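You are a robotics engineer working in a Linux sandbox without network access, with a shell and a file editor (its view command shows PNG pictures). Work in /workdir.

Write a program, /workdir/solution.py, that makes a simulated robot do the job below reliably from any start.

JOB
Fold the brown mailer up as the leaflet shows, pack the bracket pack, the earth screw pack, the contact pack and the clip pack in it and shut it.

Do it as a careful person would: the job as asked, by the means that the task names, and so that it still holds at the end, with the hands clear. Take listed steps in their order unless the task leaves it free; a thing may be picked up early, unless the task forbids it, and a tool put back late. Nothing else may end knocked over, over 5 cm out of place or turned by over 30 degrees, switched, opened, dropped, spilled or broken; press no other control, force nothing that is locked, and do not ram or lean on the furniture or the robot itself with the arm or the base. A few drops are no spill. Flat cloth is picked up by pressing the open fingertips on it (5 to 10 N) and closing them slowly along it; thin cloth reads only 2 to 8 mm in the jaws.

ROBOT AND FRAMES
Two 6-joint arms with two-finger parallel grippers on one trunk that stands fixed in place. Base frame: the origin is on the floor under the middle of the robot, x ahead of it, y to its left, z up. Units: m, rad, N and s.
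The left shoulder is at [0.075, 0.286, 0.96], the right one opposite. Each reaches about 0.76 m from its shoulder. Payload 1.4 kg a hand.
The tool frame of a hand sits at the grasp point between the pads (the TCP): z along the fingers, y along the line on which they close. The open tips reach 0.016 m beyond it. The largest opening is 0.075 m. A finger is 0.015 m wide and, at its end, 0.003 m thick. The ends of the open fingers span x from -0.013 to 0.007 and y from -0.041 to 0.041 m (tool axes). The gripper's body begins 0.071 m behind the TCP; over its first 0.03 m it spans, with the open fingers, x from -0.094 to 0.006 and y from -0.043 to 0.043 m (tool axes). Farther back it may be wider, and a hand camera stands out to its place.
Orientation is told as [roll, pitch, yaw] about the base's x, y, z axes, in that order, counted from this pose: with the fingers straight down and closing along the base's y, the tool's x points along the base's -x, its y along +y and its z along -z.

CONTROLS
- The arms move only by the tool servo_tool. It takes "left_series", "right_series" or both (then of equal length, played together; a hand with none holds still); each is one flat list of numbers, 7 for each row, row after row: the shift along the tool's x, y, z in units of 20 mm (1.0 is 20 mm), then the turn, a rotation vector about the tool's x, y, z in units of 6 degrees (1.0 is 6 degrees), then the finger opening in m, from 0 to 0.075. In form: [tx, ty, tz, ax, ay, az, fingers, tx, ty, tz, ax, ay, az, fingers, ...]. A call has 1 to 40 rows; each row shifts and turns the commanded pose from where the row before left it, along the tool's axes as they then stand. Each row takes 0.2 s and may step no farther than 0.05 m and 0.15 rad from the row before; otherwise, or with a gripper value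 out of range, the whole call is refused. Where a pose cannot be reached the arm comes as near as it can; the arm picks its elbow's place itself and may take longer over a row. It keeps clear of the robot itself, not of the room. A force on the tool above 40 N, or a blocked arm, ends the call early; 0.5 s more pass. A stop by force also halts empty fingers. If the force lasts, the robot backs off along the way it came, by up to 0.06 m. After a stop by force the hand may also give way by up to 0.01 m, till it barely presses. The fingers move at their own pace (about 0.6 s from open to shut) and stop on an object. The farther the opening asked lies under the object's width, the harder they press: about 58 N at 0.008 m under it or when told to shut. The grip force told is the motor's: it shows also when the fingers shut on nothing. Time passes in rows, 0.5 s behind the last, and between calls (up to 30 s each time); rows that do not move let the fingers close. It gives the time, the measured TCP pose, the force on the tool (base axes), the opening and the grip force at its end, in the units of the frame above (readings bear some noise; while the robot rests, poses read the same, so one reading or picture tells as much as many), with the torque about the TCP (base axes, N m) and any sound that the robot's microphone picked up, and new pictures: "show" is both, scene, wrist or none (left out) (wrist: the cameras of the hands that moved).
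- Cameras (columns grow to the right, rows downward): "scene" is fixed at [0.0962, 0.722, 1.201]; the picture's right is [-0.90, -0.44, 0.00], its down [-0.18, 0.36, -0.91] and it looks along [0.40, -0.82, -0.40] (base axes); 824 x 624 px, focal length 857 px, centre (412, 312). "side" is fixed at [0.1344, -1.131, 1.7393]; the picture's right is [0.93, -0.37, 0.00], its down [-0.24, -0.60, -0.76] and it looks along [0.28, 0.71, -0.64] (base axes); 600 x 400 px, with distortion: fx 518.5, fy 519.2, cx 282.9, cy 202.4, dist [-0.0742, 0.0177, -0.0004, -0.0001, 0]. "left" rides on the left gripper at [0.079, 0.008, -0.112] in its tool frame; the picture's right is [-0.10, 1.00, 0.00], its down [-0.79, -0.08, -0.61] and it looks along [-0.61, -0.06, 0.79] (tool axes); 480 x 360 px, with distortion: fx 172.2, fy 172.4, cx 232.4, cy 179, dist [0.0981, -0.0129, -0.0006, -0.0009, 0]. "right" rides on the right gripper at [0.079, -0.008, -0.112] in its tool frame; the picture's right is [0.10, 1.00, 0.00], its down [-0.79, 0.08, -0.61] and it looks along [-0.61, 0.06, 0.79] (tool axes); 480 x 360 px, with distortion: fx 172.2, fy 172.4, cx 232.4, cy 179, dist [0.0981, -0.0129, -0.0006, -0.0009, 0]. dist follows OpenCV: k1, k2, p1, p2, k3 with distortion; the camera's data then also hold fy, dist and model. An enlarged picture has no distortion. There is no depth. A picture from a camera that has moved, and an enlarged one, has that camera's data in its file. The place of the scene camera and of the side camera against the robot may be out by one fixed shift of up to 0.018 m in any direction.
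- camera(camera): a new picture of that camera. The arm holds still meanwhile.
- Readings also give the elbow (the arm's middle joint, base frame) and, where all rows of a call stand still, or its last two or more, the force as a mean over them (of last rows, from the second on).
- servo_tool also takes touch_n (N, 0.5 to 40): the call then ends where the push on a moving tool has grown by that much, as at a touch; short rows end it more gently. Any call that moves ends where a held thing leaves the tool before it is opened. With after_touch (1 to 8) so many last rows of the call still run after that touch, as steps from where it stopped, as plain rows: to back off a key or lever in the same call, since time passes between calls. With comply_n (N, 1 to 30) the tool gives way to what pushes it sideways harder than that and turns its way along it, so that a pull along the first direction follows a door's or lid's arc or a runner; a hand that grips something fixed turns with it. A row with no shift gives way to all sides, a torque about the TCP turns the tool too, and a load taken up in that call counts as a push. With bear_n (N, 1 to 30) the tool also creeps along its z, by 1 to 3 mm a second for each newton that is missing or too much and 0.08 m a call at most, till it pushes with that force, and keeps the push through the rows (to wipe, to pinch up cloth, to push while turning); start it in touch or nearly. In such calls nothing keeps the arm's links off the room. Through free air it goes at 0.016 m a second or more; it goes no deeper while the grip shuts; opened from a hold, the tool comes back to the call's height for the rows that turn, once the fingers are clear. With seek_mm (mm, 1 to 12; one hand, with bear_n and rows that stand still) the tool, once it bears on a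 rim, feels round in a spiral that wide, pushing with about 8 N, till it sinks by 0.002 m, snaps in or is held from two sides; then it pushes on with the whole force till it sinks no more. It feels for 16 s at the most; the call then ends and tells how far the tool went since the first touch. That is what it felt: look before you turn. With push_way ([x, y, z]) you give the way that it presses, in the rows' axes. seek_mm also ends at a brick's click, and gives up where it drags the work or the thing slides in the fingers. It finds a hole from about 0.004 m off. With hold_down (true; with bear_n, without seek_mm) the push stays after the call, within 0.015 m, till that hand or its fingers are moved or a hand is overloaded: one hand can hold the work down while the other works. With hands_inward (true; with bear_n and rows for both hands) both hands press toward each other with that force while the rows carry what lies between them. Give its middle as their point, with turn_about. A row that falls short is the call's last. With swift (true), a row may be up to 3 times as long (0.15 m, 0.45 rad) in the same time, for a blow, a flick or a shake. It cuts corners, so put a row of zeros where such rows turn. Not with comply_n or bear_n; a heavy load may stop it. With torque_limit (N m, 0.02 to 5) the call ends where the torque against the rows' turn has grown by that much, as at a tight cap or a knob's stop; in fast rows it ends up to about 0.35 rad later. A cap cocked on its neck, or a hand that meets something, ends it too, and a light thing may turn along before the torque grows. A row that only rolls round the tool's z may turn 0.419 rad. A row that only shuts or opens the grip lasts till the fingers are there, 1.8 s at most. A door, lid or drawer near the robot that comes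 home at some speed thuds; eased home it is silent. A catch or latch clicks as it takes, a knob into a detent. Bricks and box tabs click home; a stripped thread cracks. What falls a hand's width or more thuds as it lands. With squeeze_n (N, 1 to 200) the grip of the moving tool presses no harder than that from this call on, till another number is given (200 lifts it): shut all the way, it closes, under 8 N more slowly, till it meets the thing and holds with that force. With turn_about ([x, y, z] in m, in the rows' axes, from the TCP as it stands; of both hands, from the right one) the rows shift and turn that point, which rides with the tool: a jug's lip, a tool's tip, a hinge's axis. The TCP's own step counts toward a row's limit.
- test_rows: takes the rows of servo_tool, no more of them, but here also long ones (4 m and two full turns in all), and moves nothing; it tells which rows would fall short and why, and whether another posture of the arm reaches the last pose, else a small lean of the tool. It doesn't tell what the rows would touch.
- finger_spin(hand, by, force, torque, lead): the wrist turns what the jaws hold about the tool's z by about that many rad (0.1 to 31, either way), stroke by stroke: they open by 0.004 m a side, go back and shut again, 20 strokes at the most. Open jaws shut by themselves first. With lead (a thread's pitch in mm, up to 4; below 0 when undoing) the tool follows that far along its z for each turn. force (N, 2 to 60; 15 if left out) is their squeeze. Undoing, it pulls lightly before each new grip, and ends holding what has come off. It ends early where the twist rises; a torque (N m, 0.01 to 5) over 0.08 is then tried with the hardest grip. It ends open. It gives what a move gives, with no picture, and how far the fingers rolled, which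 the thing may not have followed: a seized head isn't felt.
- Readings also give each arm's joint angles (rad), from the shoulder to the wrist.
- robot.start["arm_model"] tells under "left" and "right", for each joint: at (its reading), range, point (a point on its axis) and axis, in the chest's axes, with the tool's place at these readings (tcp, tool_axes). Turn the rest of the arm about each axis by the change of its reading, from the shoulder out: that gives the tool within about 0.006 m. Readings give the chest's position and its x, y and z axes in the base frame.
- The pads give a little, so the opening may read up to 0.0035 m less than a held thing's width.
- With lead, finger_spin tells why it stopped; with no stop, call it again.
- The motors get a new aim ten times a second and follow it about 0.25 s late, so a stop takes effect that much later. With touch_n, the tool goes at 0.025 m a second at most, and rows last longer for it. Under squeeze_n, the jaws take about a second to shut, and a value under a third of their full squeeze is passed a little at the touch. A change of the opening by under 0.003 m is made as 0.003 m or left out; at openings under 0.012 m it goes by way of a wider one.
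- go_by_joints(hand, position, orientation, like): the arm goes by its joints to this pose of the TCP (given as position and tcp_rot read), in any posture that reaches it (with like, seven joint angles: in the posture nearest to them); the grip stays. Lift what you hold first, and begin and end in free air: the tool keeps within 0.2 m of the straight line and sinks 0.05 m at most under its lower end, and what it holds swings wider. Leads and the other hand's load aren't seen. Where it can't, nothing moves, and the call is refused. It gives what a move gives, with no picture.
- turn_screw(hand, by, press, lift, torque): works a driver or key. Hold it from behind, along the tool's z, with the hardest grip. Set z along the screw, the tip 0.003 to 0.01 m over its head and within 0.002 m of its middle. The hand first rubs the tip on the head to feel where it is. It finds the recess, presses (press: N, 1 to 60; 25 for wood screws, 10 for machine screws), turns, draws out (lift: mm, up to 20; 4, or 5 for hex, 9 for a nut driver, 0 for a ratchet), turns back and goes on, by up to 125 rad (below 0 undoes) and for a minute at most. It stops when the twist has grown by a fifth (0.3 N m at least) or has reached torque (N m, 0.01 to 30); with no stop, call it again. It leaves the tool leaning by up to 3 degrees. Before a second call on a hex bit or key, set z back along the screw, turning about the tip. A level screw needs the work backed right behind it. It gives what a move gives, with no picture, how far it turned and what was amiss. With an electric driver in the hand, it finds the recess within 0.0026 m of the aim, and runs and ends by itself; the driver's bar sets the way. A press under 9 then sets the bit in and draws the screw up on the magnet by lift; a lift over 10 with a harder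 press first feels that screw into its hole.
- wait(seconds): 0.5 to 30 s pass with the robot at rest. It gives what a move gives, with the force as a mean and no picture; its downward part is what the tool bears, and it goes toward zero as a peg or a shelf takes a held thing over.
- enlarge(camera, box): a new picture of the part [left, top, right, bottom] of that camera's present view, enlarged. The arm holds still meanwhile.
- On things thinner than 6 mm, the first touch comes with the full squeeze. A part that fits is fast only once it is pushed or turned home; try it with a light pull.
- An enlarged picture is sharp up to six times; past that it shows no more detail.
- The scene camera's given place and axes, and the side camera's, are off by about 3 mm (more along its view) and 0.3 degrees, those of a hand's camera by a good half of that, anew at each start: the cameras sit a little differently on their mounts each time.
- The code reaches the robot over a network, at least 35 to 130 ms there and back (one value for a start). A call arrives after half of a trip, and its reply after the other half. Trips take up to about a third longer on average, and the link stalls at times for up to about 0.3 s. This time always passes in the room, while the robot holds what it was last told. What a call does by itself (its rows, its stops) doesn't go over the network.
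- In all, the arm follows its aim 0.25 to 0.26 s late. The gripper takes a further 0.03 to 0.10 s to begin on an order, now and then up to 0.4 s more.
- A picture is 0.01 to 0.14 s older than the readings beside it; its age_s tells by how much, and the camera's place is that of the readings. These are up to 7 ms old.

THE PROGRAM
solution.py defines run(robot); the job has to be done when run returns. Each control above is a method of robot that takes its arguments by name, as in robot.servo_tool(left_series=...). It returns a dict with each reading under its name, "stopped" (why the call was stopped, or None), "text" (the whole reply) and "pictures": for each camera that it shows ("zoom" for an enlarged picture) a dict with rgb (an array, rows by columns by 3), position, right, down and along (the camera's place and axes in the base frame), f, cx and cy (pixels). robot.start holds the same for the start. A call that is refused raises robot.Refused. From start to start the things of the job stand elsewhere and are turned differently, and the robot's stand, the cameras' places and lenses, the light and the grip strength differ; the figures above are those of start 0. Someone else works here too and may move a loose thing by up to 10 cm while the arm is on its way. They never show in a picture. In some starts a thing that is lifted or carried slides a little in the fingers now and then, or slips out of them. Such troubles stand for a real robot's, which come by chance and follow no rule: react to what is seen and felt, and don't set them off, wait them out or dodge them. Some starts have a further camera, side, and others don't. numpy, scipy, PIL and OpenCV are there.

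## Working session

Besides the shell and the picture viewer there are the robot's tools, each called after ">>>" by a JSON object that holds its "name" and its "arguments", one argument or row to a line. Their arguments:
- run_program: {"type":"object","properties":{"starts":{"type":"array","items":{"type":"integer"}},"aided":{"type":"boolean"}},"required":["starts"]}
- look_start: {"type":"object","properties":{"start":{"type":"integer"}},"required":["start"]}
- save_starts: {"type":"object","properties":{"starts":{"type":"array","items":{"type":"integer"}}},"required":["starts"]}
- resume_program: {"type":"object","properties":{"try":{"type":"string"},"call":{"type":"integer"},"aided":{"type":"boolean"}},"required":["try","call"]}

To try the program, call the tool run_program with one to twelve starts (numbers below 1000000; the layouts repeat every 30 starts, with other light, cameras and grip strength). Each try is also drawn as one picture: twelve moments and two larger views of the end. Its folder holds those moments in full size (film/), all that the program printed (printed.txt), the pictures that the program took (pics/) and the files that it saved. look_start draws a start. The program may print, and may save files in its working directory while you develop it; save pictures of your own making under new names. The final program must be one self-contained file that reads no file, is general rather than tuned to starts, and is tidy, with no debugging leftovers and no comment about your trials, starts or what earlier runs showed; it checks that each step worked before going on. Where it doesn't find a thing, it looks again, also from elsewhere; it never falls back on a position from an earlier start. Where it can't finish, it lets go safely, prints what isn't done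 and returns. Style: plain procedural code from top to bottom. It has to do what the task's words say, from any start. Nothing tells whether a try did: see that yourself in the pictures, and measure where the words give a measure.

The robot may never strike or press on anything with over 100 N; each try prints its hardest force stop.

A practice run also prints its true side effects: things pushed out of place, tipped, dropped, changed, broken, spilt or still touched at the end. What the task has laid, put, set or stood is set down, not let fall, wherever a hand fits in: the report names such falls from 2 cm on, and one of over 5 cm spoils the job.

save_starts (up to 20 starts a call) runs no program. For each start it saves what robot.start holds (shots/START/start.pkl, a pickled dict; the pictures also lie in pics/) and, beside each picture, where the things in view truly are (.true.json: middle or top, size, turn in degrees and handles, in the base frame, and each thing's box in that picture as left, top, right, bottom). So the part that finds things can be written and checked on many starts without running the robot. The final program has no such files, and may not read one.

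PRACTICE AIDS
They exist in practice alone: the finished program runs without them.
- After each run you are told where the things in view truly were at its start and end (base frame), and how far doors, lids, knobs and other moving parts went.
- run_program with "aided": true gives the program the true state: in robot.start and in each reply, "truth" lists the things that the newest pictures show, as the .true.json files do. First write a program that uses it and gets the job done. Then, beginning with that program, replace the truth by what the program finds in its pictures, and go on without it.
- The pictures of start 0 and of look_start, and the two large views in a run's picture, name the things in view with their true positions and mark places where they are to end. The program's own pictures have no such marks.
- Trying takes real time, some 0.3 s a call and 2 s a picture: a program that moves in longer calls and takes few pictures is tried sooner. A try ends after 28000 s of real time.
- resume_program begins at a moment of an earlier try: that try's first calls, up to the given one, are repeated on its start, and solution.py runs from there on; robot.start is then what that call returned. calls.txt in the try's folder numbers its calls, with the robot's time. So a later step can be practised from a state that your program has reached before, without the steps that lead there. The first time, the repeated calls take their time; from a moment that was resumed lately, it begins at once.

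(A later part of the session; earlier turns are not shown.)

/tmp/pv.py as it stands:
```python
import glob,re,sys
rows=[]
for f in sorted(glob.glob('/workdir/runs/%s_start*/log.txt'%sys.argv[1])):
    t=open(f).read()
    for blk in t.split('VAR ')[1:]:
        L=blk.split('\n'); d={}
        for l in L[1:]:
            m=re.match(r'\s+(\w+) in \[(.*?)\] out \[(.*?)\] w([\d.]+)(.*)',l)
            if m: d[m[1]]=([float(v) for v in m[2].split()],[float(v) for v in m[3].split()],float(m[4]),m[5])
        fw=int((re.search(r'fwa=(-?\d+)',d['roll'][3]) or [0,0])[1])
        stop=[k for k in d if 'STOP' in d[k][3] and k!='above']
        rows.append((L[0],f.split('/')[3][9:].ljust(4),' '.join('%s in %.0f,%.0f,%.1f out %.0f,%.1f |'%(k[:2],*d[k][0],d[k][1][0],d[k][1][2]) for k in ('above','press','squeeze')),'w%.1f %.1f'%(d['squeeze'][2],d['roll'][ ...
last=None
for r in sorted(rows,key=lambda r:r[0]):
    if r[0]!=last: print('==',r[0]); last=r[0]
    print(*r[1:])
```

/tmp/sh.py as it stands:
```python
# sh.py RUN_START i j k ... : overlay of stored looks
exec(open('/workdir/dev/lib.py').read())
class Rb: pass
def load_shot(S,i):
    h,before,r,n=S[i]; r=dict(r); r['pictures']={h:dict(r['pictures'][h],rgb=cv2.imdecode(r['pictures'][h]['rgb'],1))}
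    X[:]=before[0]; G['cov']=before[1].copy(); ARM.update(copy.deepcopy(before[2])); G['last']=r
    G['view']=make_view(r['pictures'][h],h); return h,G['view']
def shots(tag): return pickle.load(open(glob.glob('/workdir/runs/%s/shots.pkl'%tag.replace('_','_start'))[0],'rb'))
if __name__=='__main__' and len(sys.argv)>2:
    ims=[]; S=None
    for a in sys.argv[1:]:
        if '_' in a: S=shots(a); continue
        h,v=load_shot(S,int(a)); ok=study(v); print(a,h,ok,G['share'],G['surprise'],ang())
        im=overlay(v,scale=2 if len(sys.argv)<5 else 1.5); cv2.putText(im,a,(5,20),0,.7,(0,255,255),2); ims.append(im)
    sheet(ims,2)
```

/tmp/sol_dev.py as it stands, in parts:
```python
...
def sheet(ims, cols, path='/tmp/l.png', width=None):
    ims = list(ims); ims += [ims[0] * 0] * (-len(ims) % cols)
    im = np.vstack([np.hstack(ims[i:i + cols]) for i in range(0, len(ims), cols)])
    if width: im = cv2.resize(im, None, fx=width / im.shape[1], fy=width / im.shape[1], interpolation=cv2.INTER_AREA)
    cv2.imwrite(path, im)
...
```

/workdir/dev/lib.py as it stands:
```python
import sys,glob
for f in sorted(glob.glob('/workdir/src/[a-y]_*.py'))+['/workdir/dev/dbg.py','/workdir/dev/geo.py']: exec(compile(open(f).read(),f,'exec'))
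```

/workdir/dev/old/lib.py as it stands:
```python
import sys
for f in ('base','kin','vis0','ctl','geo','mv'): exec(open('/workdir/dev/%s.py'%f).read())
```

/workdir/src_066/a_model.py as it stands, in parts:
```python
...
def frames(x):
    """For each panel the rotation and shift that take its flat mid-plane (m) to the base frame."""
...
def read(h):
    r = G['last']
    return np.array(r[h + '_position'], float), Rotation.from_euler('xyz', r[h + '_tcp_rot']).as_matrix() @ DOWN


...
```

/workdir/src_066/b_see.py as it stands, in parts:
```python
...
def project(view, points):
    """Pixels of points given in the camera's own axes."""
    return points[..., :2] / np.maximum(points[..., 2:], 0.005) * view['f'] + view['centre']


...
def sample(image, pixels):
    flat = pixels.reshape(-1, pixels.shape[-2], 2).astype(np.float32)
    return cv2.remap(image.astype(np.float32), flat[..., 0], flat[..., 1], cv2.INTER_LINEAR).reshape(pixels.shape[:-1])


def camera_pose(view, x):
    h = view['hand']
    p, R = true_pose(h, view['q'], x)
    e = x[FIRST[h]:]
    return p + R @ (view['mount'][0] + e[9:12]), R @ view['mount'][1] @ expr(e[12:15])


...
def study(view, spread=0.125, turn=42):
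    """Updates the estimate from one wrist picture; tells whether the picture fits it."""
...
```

>>> {"name": "run_program", "arguments": {
  "starts": [166,135,47,49],
  "aided": true
}}

```text
start 166: the program ran to its end; ended at 398 s after 242 calls; force stops 0; side effects: none; picture: runs/070_start166/film.png
truly, at the start (base frame, m): brown mailer middle [0.348, -0.068, 0.741], turned -85.0 degrees; bracket pack middle [0.337, 0.306, 0.752], turned -11.0 degrees; brown mailer inside top [0.352, -0.068, 0.743], turned -85.0 degrees; earth screw pack middle [0.449, 0.192, 0.749], turned 153.0 degrees; contact pack middle [0.402, -0.473, 0.75], turned 7.0 degrees; clip pack middle [0.321, -0.402, 0.749], turned -31.0 degrees; brown mailer left outer wall middle [0.338, 0.067, 0.741], turned to 0.0 degrees (shut 90.0, open 0.0); brown mailer left wall top middle [0.335, 0.101, 0.741], turned to 0.0 degrees (shut 90.0, open 0.0); brown mailer left inner wall middle [0.332, 0.136, 0.741], turned to 0.0 degrees (shut 90.0, open 0.0); brown mailer left front ear middle [0.247, 0.052, 0.741], turned to -0.0 degrees (shut 90.0, open 0.0); brown mailer left back ear middle [0.43, 0.066, 0.741], turned to 0.0 degrees (shut 90.0, open 0.0); brown mailer front wall middle [0.256, -0.075, 0.741], turned to 0.0 degrees (shut 90.0, open 0.0); brown mailer right wall top middle [0.362, -0.237, 0.741], turned to 0.0 degrees (shut 90.0, open 0.0); brown mailer right outer wall middle [0.359, -0.202, 0.741], turned to 0.0 degrees (shut 90.0, open 0.0); brown mailer right inner wall middle [0.365, -0.271, 0.741], turned to 0.0 degrees (shut 90.0, open 0.0); brown mailer right front ear middle [0.267, -0.202, 0.741], turned to -0.0 degrees (shut 90.0, open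 0.0)
truly, at the end (base frame, m): brown mailer middle [0.367, -0.007, 0.742], turned -76.0 degrees; bracket pack middle [0.329, 0.34, 0.752], turned 0.0 degrees; brown mailer inside top [0.371, -0.006, 0.743], turned -76.0 degrees; earth screw pack middle [0.479, 0.341, 0.749], turned -180.0 degrees; contact pack middle [0.402, -0.473, 0.75], turned 7.0 degrees; clip pack middle [0.321, -0.402, 0.749], turned -31.0 degrees; brown mailer left front ear middle [0.246, 0.094, 0.742], turned to 0.0 degrees (shut 90.0, open 0.0); brown mailer left outer wall middle [0.333, 0.124, 0.742], turned to 0.0 degrees (shut 90.0, open 0.0); brown mailer left wall top middle [0.325, 0.158, 0.742], turned to -0.0 degrees (shut 90.0, open 0.0); brown mailer left inner wall middle [0.316, 0.191, 0.742], turned to 0.0 degrees (shut 90.0, open 0.0); brown mailer front wall middle [0.277, -0.03, 0.742], turned to 0.6 degrees (shut 90.0, open 0.0); brown mailer left back ear middle [0.424, 0.139, 0.742], turned to 0.0 degrees (shut 90.0, open 0.0); brown mailer back wall middle [0.457, 0.016, 0.742], turned to -0.0 degrees (shut 90.0, open 0.0); brown mailer left lid wing middle [0.518, 0.151, 0.742], turned to 0.0 degrees (shut 90.0, open 0.0); brown mailer right front ear middle [0.31, -0.153, 0.742], turned to 0.0 degrees (shut 90.0, open 0.0); brown mailer right outer wall middle [0.4, -0.138, 0.742], turned to 0.0 degrees (shut 90.0, open 0.0)
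truly, parts that move: brown mailer left outer wall turns from 90 (shut) to 0 (open) degrees: 0 at the start, 0 to 0.1 on the way, 0 at the end; brown mailer left wall top turns from 90 (shut) to 0 (open) degrees: 0 at the start, 0 to 0 on the way, -0 at the end; brown mailer left inner wall turns from 90 (shut) to 0 (open) degrees: 0 at the start, 0 to 0 on the way, 0 at the end; brown mailer left front ear turns from 90 (shut) to 0 (open) degrees: -0 at the start, -0 to -0 on the way, 0 at the end; brown mailer left back ear turns from 90 (shut) to 0 (open) degrees: 0 at the start, 0 to 0 on the way, 0 at the end; brown mailer front wall turns from 90 (shut) to 0 (open) degrees: 0 at the start, 0 to 6.7 on the way, 0.6 at the end; brown mailer right wall top turns from 90 (shut) to 0 (open) degrees: 0 at the start, -0.1 to 0 on the way, -0 at the end; brown mailer right outer wall turns from 90 (shut) to 0 (open) degrees: 0 at the start, 0 to 0.1 on the way, 0 at the end
The mailer is folded, packed and shut.

start 135: the program ran to its end; ended at 397 s after 247 calls; force stops 3, the hardest at 51 N; side effects: none; picture: runs/070_start135/film.png
truly, at the start (base frame, m): brown mailer middle [0.321, -0.011, 0.741], turned -97.0 degrees; bracket pack middle [0.215, 0.449, 0.752], turned -86.0 degrees; brown mailer inside top [0.325, -0.011, 0.743], turned -97.0 degrees; earth screw pack middle [0.39, 0.341, 0.749], turned 63.0 degrees; contact pack middle [0.346, -0.305, 0.75], turned -23.0 degrees; clip pack middle [0.22, -0.306, 0.749], turned 160.0 degrees; brown mailer right outer wall middle [0.304, -0.144, 0.741], turned to 0.0 degrees (shut 90.0, open 0.0); brown mailer right back ear middle [0.396, -0.149, 0.741], turned to 0.0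 degrees (shut 90.0, open 0.0); brown mailer right wall top middle [0.299, -0.179, 0.741], turned to 0.0 degrees (shut 90.0, open 0.0); brown mailer back wall middle [0.413, -0.023, 0.741], turned to -0.0 degrees (shut 90.0, open 0.0); brown mailer right front ear middle [0.214, -0.125, 0.741], turned to -0.0 degrees (shut 90.0, open 0.0); brown mailer front wall middle [0.229, 0.001, 0.741], turned to 0.0 degrees (shut 90.0, open 0.0); brown mailer right inner wall middle [0.295, -0.213, 0.741], turned to 0.0 degrees (shut 90.0, open 0.0); brown mailer right lid wing middle [0.49, -0.149, 0.741], turned to 0.0 degrees (shut 90.0, open 0.0); brown mailer lid middle [0.504, -0.034, 0.741], turned to -0.0 degrees (shut 90.0, open 0.0); brown mailer left wall top middle [0.343, 0.158, 0.741], turned to 0.0 degrees (shut 90.0, open 0.0)
truly, at the end (base frame, m): brown mailer middle [0.372, -0.009, 0.742], turned -78.0 degrees; bracket pack middle [0.215, 0.449, 0.752], turned -86.0 degrees; brown mailer inside top [0.376, -0.009, 0.743], turned -78.0 degrees; earth screw pack middle [0.39, 0.341, 0.749], turned 63.0 degrees; contact pack middle [0.417, -0.347, 0.75], turned 0.0 degrees; clip pack middle [0.322, -0.424, 0.749], turned 44.0 degrees; brown mailer left front ear middle [0.256, 0.096, 0.742], turned to 0.0 degrees (shut 90.0, open 0.0); brown mailer left outer wall middle [0.344, 0.123, 0.742], turned to 0.0 degrees (shut 90.0, open 0.0); brown mailer left wall top middle [0.337, 0.157, 0.742], turned to -0.0 degrees (shut 90.0, open 0.0); brown mailer left inner wall middle [0.33, 0.19, 0.742], turned to 0.0 degrees (shut 90.0, open 0.0); brown mailer front wall middle [0.282, -0.029, 0.742], turned to 0.4 degrees (shut 90.0, open 0.0); brown mailer left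 back ear middle [0.435, 0.134, 0.742], turned to 0.0 degrees (shut 90.0, open 0.0); brown mailer back wall middle [0.463, 0.01, 0.742], turned to -0.0 degrees (shut 90.0, open 0.0); brown mailer left lid wing middle [0.53, 0.142, 0.742], turned to 0.0 degrees (shut 90.0, open 0.0); brown mailer right front ear middle [0.309, -0.153, 0.742], turned to 0.0 degrees (shut 90.0, open 0.0); brown mailer right outer wall middle [0.401, -0.141, 0.742], turned to 0.0 degrees (shut 90.0, open 0.0)
truly, parts that move: brown mailer right outer wall turns from 90 (shut) to 0 (open) degrees: 0 at the start, 0 to 0.1 on the way, 0 at the end; brown mailer right back ear turns from 90 (shut) to 0 (open) degrees: 0 at the start, 0 to 0 on the way, 0 at the end; brown mailer right wall top turns from 90 (shut) to 0 (open) degrees: 0 at the start, 0 to 0 on the way, 0 at the end; brown mailer back wall turns from 90 (shut) to 0 (open) degrees: -0 at the start, -0.1 to -0 on the way, -0 at the end; brown mailer right front ear turns from 90 (shut) to 0 (open) degrees: -0 at the start, -0 to -0 on the way, 0 at the end; brown mailer front wall turns from 90 (shut) to 0 (open) degrees: 0 at the start, 0 to 7.6 on the way, 0.4 at the end; brown mailer right inner wall turns from 90 (shut) to 0 (open) degrees: 0 at the start, 0 to 0 on the way, 0 at the end; brown mailer right lid wing turns from 90 (shut) to 0 (open) degrees: 0 at the start, 0 to 0 on the way, 0 at the end
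The mailer is folded, packed and shut.

start 47: the program ran to its end; ended at 396 s after 236 calls; force stops 0; side effects: none; picture: runs/070_start47/film.png
truly, at the start (base frame, m): brown mailer middle [0.31, -0.073, 0.741], turned -98.0 degrees; bracket pack middle [0.301, 0.248, 0.752], turned -72.0 degrees; brown mailer inside top [0.314, -0.074, 0.743], turned -98.0 degrees; earth screw pack middle [0.464, 0.187, 0.749], turned 92.0 degrees; contact pack middle [0.316, -0.494, 0.75], turned -16.0 degrees; clip pack middle [0.356, -0.368, 0.749], turned 140.0 degrees; brown mailer left front ear middle [0.237, 0.066, 0.741], turned to -0.0 degrees (shut 90.0, open 0.0); brown mailer left outer wall middle [0.329, 0.061, 0.741], turned to 0.0 degrees (shut 90.0, open 0.0); brown mailer right back ear middle [0.383, -0.212, 0.741], turned to 0.0 degrees (shut 90.0, open 0.0); brown mailer left wall top middle [0.334, 0.095, 0.741], turned to 0.0 degrees (shut 90.0, open 0.0); brown mailer right inner wall middle [0.281, -0.275, 0.741], turned to 0.0 degrees (shut 90.0, open 0.0); brown mailer right wall top middle [0.286, -0.241, 0.741], turned to 0.0 degrees (shut 90.0, open 0.0); brown mailer front wall middle [0.218, -0.06, 0.741], turned to 0.0 degrees (shut 90.0, open 0.0); brown mailer left inner wall middle [0.338, 0.129, 0.741], turned to 0.0 degrees (shut 90.0, open 0.0); brown mailer right outer wall middle [0.291, -0.207, 0.741], turned to 0.0 degrees (shut 90.0, open 0.0); brown mailer right lid wing middle [0.477, -0.213, 0.741], turned to 0.0 degrees (shut 90.0, open 0.0)
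truly, at the end (base frame, m): brown mailer middle [0.374, -0.013, 0.742], turned -79.0 degrees; bracket pack middle [0.349, 0.335, 0.752], turned -1.0 degrees; brown mailer inside top [0.378, -0.012, 0.743], turned -79.0 degrees; earth screw pack middle [0.494, 0.333, 0.749], turned 179.0 degrees; contact pack middle [0.316, -0.494, 0.75], turned -16.0 degrees; clip pack middle [0.356, -0.368, 0.749], turned 140.0 degrees; brown mailer left front ear middle [0.26, 0.095, 0.742], turned to 0.0 degrees (shut 90.0, open 0.0); brown mailer left outer wall middle [0.348, 0.119, 0.742], turned to 0.0 degrees (shut 90.0, open 0.0); brown mailer left wall top middle [0.342, 0.154, 0.742], turned to -0.1 degrees (shut 90.0, open 0.0); brown mailer left inner wall middle [0.335, 0.187, 0.742], turned to 0.1 degrees (shut 90.0, open 0.0); brown mailer front wall middle [0.283, -0.031, 0.742], turned to 0.2 degrees (shut 90.0, open 0.0); brown mailer left back ear middle [0.44, 0.129, 0.742], turned to 0.0 degrees (shut 90.0, open 0.0); brown mailer back wall middle [0.465, 0.005, 0.742], turned to -0.0 degrees (shut 90.0, open 0.0); brown mailer left lid wing middle [0.534, 0.135, 0.742], turned to 0.0 degrees (shut 90.0, open 0.0); brown mailer right front ear middle [0.308, -0.156, 0.742], turned to 0.0 degrees (shut 90.0, open 0.0); brown mailer right outer wall middle [0.399, -0.146, 0.742], turned to 0.1 degrees (shut 90.0, open 0.0)
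truly, parts that move: brown mailer left front ear turns from 90 (shut) to 0 (open) degrees: -0 at the start, -0 to -0 on the way, 0 at the end; brown mailer left outer wall turns from 90 (shut) to 0 (open) degrees: 0 at the start, 0 to 0.1 on the way, 0 at the end; brown mailer right back ear turns from 90 (shut) to 0 (open) degrees: 0 at the start, 0 to 0.1 on the way, 0.1 at the end; brown mailer left wall top turns from 90 (shut) to 0 (open) degrees: 0 at the start, -0.1 to 0 on the way, -0.1 at the end; brown mailer right inner wall turns from 90 (shut) to 0 (open) degrees: 0 at the start, 0 to 0.1 on the way, 0.1 at the end; brown mailer right wall top turns from 90 (shut) to 0 (open) degrees: 0 at the start, -0.1 to 0 on the way, -0.1 at the end; brown mailer front wall turns from 90 (shut) to 0 (open) degrees: 0 at the start, 0 to 6.6 on the way, 0.2 at the end; brown mailer left inner wall turns from 90 (shut) to 0 (open) degrees: 0 at the start, 0 to 0.1 on the way, 0.1 at the end
The mailer is folded, packed and shut.

start 49: the program ran to its end; ended at 322 s after 208 calls; force stops 1, the hardest at 51 N; side effects: none; picture: runs/070_start49/film.png
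truly, at the start (base frame, m): brown mailer middle [0.388, -0.014, 0.741], turned -106.0 degrees; bracket pack middle [0.27, 0.39, 0.752], turned -45.0 degrees; brown mailer inside top [0.392, -0.015, 0.743], turned -106.0 degrees; earth screw pack middle [0.373, 0.34, 0.749], turned -141.0 degrees; contact pack middle [0.422, -0.344, 0.75], turned -147.0 degrees; clip pack middle [0.298, -0.371, 0.749], turned -154.0 degrees; brown mailer left front ear middle [0.335, 0.134, 0.741], turned to -0.0 degrees (shut 90.0, open 0.0); brown mailer left wall top middle [0.434, 0.149, 0.741], turned to 0.0 degrees (shut 90.0, open 0.0); brown mailer left inner wall middle [0.444, 0.182, 0.741], turned to 0.0 degrees (shut 90.0, open 0.0); brown mailer left outer wall middle [0.425, 0.116, 0.741], turned to 0.0 degrees (shut 90.0, open 0.0); brown mailer right wall top middle [0.341, -0.177, 0.741], turned to 0.0 degrees (shut 90.0, open 0.0); brown mailer right outer wall middle [0.351, -0.144, 0.741], turned to 0.0 degrees (shut 90.0, open 0.0); brown mailer right front ear middle [0.264, -0.111, 0.741], turned to -0.0 degrees (shut 90.0, open 0.0); brown mailer right inner wall middle [0.332, -0.21, 0.741], turned to 0.0 degrees (shut 90.0, open 0.0); brown mailer right back ear middle [0.441, -0.162, 0.741], turned to 0.0 degrees (shut 90.0, open 0.0); brown mailer front wall middle [0.299, 0.012, 0.741], turned to 0.0 degrees (shut 90.0, open 0.0)
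truly, at the end (base frame, m): brown mailer middle [0.358, 0.001, 0.742], turned -81.0 degrees; bracket pack middle [0.27, 0.39, 0.752], turned -45.0 degrees; brown mailer inside top [0.362, 0.002, 0.743], turned -81.0 degrees; earth screw pack middle [0.373, 0.34, 0.749], turned -141.0 degrees; contact pack middle [0.422, -0.344, 0.75], turned -147.0 degrees; clip pack middle [0.298, -0.371, 0.749], turned -154.0 degrees; brown mailer left front ear middle [0.247, 0.112, 0.742], turned to 0.1 degrees (shut 90.0, open 0.0); brown mailer left outer wall middle [0.336, 0.134, 0.742], turned to 0.0 degrees (shut 90.0, open 0.0); brown mailer left wall top middle [0.331, 0.169, 0.742], turned to -0.0 degrees (shut 90.0, open 0.0); brown mailer left inner wall middle [0.325, 0.203, 0.742], turned to 0.0 degrees (shut 90.0, open 0.0); brown mailer front wall middle [0.266, -0.014, 0.742], turned to 0.6 degrees (shut 90.0, open 0.0); brown mailer left back ear middle [0.428, 0.142, 0.742], turned to 0.0 degrees (shut 90.0, open 0.0); brown mailer back wall middle [0.45, 0.016, 0.742], turned to -0.0 degrees (shut 90.0, open 0.0); brown mailer left lid wing middle [0.522, 0.145, 0.742], turned to 0.0 degrees (shut 90.0, open 0.0); brown mailer right front ear middle [0.288, -0.139, 0.742], turned to 0.1 degrees (shut 90.0, open 0.0); brown mailer right outer wall middle [0.38, -0.132, 0.742], turned to 0.0 degrees (shut 90.0, open 0.0)
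truly, parts that move: brown mailer left front ear turns from 90 (shut) to 0 (open) degrees: -0 at the start, -0 to 0.1 on the way, 0.1 at the end; brown mailer left wall top turns from 90 (shut) to 0 (open) degrees: 0 at the start, 0 to 0 on the way, -0 at the end; brown mailer left inner wall turns from 90 (shut) to 0 (open) degrees: 0 at the start, 0 to 0 on the way, 0 at the end; brown mailer left outer wall turns from 90 (shut) to 0 (open) degrees: 0 at the start, 0 to 0.1 on the way, 0 at the end; brown mailer right wall top turns from 90 (shut) to 0 (open) degrees: 0 at the start, -0.1 to 0 on the way, -0 at the end; brown mailer right outer wall turns from 90 (shut) to 0 (open) degrees: 0 at the start, 0 to 0 on the way, 0 at the end; brown mailer right front ear turns from 90 (shut) to 0 (open) degrees: -0 at the start, -0 to 0.1 on the way, 0.1 at the end; brown mailer right inner wall turns from 90 (shut) to 0 (open) degrees: 0 at the start, 0 to 0.1 on the way, 0 at the end
The mailer is folded, packed and shut.
```

```bash
cd /workdir; cp runs/066_start151/solution.py solution.py; python /tmp/pv.py 070
```

```text
== 0.7 -3 20 16 -3 y -40 roll -17
135  ab in -55,-40,13.8 out -132,9.6 | pr in -57,-38,3.7 out -135,1.8 | sq in -62,-37,2.1 out -133,1.0 | w67.4 67.0 fwa 6 
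135  ab in -53,-39,13.4 out -130,9.5 | pr in -56,-38,3.8 out -133,1.4 | sq in -63,-37,1.9 out -132,0.6 | w66.4 66.1 fwa 6 
166  ab in -51,-41,13.8 out -129,9.2 | pr in -54,-40,7.7 out -131,4.9 | sq in -62,-40,5.9 out -130,4.4 | w64.3 64.3 fwa 6 
166  ab in -52,-40,12.0 out -129,7.5 | pr in -52,-41,7.7 out -129,4.8 | sq in -60,-41,6.1 out -129,4.3 | w66.0 66.0 fwa 5 
47   ab in -52,-39,15.0 out -130,10.7 | pr in -57,-33,3.4 out -134,0.7 | sq in -65,-33,1.8 out -133,0.5 | w64.7 64.7 fwa 5 
47   ab in -52,-38,12.6 out -130,8.3 | pr in -56,-35,3.8 out -134,1.8 | sq in -62,-34,2.4 out -133,1.0 | w68.0 67.7 fwa 5 
49   ab in -54,-39,13.8 out -132,9.9 | pr in -57,-35,5.3 out -135,2.9 | sq in -64,-35,3.7 out -130,2.1 | w63.0 62.2 fwa 6 
49   ab in -53,-40,15.6 out -131,11.4 | pr in -56,-34,5.1 out -134,2.7 | sq in -63,-34,3.9 out -129,2.3 | w63.6 63.0 fwa 5 
== 0.7 -3 20 16 -3 y 0 roll -23
135  ab in -54,0,13.7 out -132,9.7 | pr in -59,4,4.3 out -136,2.6 | sq in -66,4,2.4 out -129,1.4 | w60.0 52.5 fwa 0 
135  ab in -52,2,12.4 out -130,8.3 | pr in -59,4,4.7 out -137,2.6 | sq in -67,6,1.9 out -134,0.9 | w63.7 63.5 fwa 7 
166  ab in -54,-1,14.9 out -132,11.1 | pr in -56,4,7.7 out -133,5.6 | sq in -62,6,2.9 out -130,1.5 | w64.3 63.9 fwa 6 
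166  ab in -51,-0,14.4 out -129,10.3 | pr in -54,5,8.0 out -131,4.7 | sq in -63,6,3.6 out -129,1.9 | w63.2 62.9 fwa 6 
47   ab in -54,-1,15.1 out -132,11.3 | pr in -58,6,3.5 out -135,1.7 | sq in -66,6,2.3 out -129,1.1 | w60.1 53.1 fwa 0 
47   ab in -54,3,13.8 out -131,9.9 | pr in -56,3,5.5 out -134,2.9 | sq in -66,4,2.3 out -128,1.1 | w58.7 51.5 fwa 0 
49   ab in -54,-1,14.1 out -132,10.3 | pr in -56,5,5.8 out -134,3.5 | sq in -65,5,2.9 out -125,1.2 | w57.4 49.3 fwa 0 
49   ab in -52,2,13.6 out -130,9.1 | pr in -55,4,6.4 out -133,3.8 | sq in -63,6,2.4 out -130,0.9 | w64.4 64.1 fwa 6 
== 0.7 -3 20 16 -3 y 0 roll -30
135  ab in -54,2,13.0 out -132,9.1 | pr in -58,2,7.9 out -135,4.7 | sq in -65,6,0.9 out -130,-0.6 | w62.4 59.4 fwa 0 ['press', 'squeeze', 'roll']
135  ab in -55,-0,14.4 out -133,10.1 | pr in -60,2,3.7 out -137,2.6 | sq in -65,4,-0.2 out -128,-0.9 | w59.5 51.7 fwa 0 
166  ab in -53,1,14.3 out -131,9.9 | pr in -55,8,4.5 out -132,2.4 | sq in -60,10,3.2 out -129,1.7 | w66.3 66.3 fwa 6 
166  ab in -53,-0,14.8 out -131,10.4 | pr in -55,10,4.9 out -132,2.6 | sq in -61,9,3.1 out -130,1.6 | w66.6 66.6 fwa 7 
47   ab in -54,1,13.3 out -131,9.5 | pr in -59,7,3.3 out -136,2.0 | sq in -63,7,0.5 out -134,-0.2 | w67.7 67.7 fwa 6 
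47   ab in -54,1,14.2 out -131,10.1 | pr in -59,10,3.4 out -137,1.7 | sq in -64,10,-0.2 out -134,-1.0 | w67.0 67.0 fwa 6 
49   ab in -52,1,14.5 out -130,10.2 | pr in -56,7,5.6 out -133,3.3 | sq in -62,8,1.3 out -130,-0.0 | w65.0 65.0 fwa 7 
49   ab in -53,0,15.7 out -131,11.2 | pr in -56,9,5.3 out -133,2.9 | sq in -62,9,1.8 out -130,0.3 | w64.7 64.4 fwa 7 
== 0.7 -3 20 16 -3 y 0 roll -9
135  ab in -52,2,12.4 out -130,8.2 | pr in -56,2,4.4 out -134,1.3 | sq in -67,2,2.3 out -127,0.7 | w56.6 53.8 fwa 6 
135  ab in -53,-0,14.0 out -130,9.6 | pr in -57,2,3.6 out -134,0.8 | sq in -66,2,1.6 out -128,-0.1 | w58.6 56.3 fwa 7 
166  ab in -53,0,12.9 out -131,8.9 | pr in -55,2,7.1 out -133,4.3 | sq in -66,2,5.3 out -125,3.8 | w55.8 53.7 fwa 6 
166  ab in -52,-0,14.9 out -130,10.4 | pr in -55,4,6.9 out -133,4.6 | sq in -61,4,5.9 out -130,4.3 | w66.0 65.6 fwa 6 
47   ab in -53,0,12.8 out -130,8.8 | pr in -56,2,4.8 out -133,1.5 | sq in -68,3,2.3 out -128,0.7 | w56.4 54.5 fwa 7 
47   ab in -54,-0,13.5 out -132,9.5 | pr in -58,2,3.8 out -135,0.8 | sq in -69,1,1.9 out -128,0.4 | w55.8 54.5 fwa 7 
49   ab in -52,-1,14.1 out -129,10.1 | pr in -55,3,4.9 out -132,1.8 | sq in -63,2,3.7 out -129,1.9 | w63.0 62.7 fwa 6 
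49   ab in -52,-2,14.7 out -130,10.3 | pr in -54,-2,5.8 out -131,2.2 | sq in -68,-2,3.9 out -122,2.0 | w51.8 51.0 fwa 7 
== 0.7 -3 20 16 -3 y 45 roll -17
135  ab in -53,45,13.7 out -130,9.8 | pr in -56,47,6.0 out -133,2.3 | sq in -70,54,-3.5 out -136,-4.0 | w63.5 63.2 fwa 6 ['press']
135  ab in -54,45,13.6 out -132,9.7 | pr in -59,50,4.6 out -137,2.1 | sq in -67,51,2.6 out -133,1.4 | w63.4 63.0 fwa 8 
166  ab in -53,45,14.5 out -131,10.4 | pr in -54,47,8.1 out -132,5.5 | sq in -61,48,4.4 out -131,3.0 | w66.6 66.3 fwa 6 
166  ab in -53,45,13.8 out -130,9.8 | pr in -55,48,8.2 out -132,5.3 | sq in -63,50,3.6 out -130,2.2 | w63.2 62.9 fwa 7 
47   ab in -53,45,15.3 out -130,11.1 | pr in -58,49,5.0 out -135,2.0 | sq in -66,50,2.0 out -133,1.0 | w64.0 63.7 fwa 6 
47   ab in -52,45,14.1 out -130,9.7 | pr in -57,50,5.4 out -134,2.7 | sq in -64,52,2.0 out -132,0.9 | w65.3 65.3 fwa 6 
49   ab in -52,46,14.0 out -130,10.0 | pr in -56,50,6.0 out -133,2.8 | sq in -65,50,1.7 out -130,0.2 | w62.2 62.2 fwa 6 
49   ab in -53,46,13.6 out -130,9.6 | pr in -56,50,6.3 out -133,3.2 | sq in -65,50,2.8 out -130,1.4 | w61.6 61.3 fwa 6 
== 0.7 -3 20 16 -3 y 45 roll -23
135  ab in -54,45,13.8 out -132,9.7 | pr in -55,42,7.9 out -132,3.9 | sq in -64,42,6.6 out -128,4.1 | w61.0 58.1 fwa 0 ['press', 'squeeze', 'roll']
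135  ab in -52,46,13.7 out -130,9.5 | pr in -57,44,5.1 out -134,2.4 | sq in -69,52,-4.4 out -138,-4.4 | w65.8 64.6 fwa 0 ['press', 'squeeze', 'roll']
166  ab in -53,46,14.2 out -131,9.7 | pr in -55,49,6.7 out -132,4.4 | sq in -60,50,3.4 out -130,2.0 | w67.3 67.0 fwa 7 
166  ab in -52,46,14.3 out -130,9.7 | pr in -55,53,5.7 out -132,2.9 | sq in -62,51,3.7 out -130,2.2 | w64.9 64.6 fwa 6 
47   ab in -52,46,13.6 out -129,9.1 | pr in -56,50,4.9 out -134,2.8 | sq in -62,52,0.7 out -134,-0.0 | w68.6 68.6 fwa 6 
47   ab in -53,45,14.4 out -131,10.2 | pr in -58,49,4.4 out -135,2.5 | sq in -64,50,1.1 out -135,0.2 | w67.7 67.7 fwa 6 
49   ab in -52,45,13.7 out -130,9.5 | pr in -55,49,5.8 out -132,3.1 | sq in -63,50,1.9 out -131,0.6 | w65.0 65.0 fwa 7 
49   ab in -52,46,13.7 out -130,9.0 | pr in -57,48,6.5 out -134,3.8 | sq in -62,47,6.9 out -129,4.9 | w63.8 57.7 fwa 7 ['press', 'squeeze']
```

```bash
cd /workdir; cat > /tmp/notch.py <<'E'
__name__='x'
exec(open('/tmp/sh.py').read())
S=shots('067_166'); ims=[]
for i in (19,21,27,31):
    h,v=load_shot(S,i); study(v); c,C=camera_pose(v,X); R,t=frames(X)['front wall']
    xs,ys=np.arange(-140,-50,.25),np.arange(-110,110,.25)
    P=np.array([[(x,y,1.5) for y in ys] for x in xs])/1000@R.T+t
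    uv=project(v,(P-c)@C); im=np.stack([sample(v['rgb'][...,k],uv) for k in (2,1,0)],-1)
    ims.append(np.clip(im*220,0,255).astype(np.uint8))
sheet(ims,2,width=1400)
E
python /tmp/notch.py
```

```text
(no output)
```

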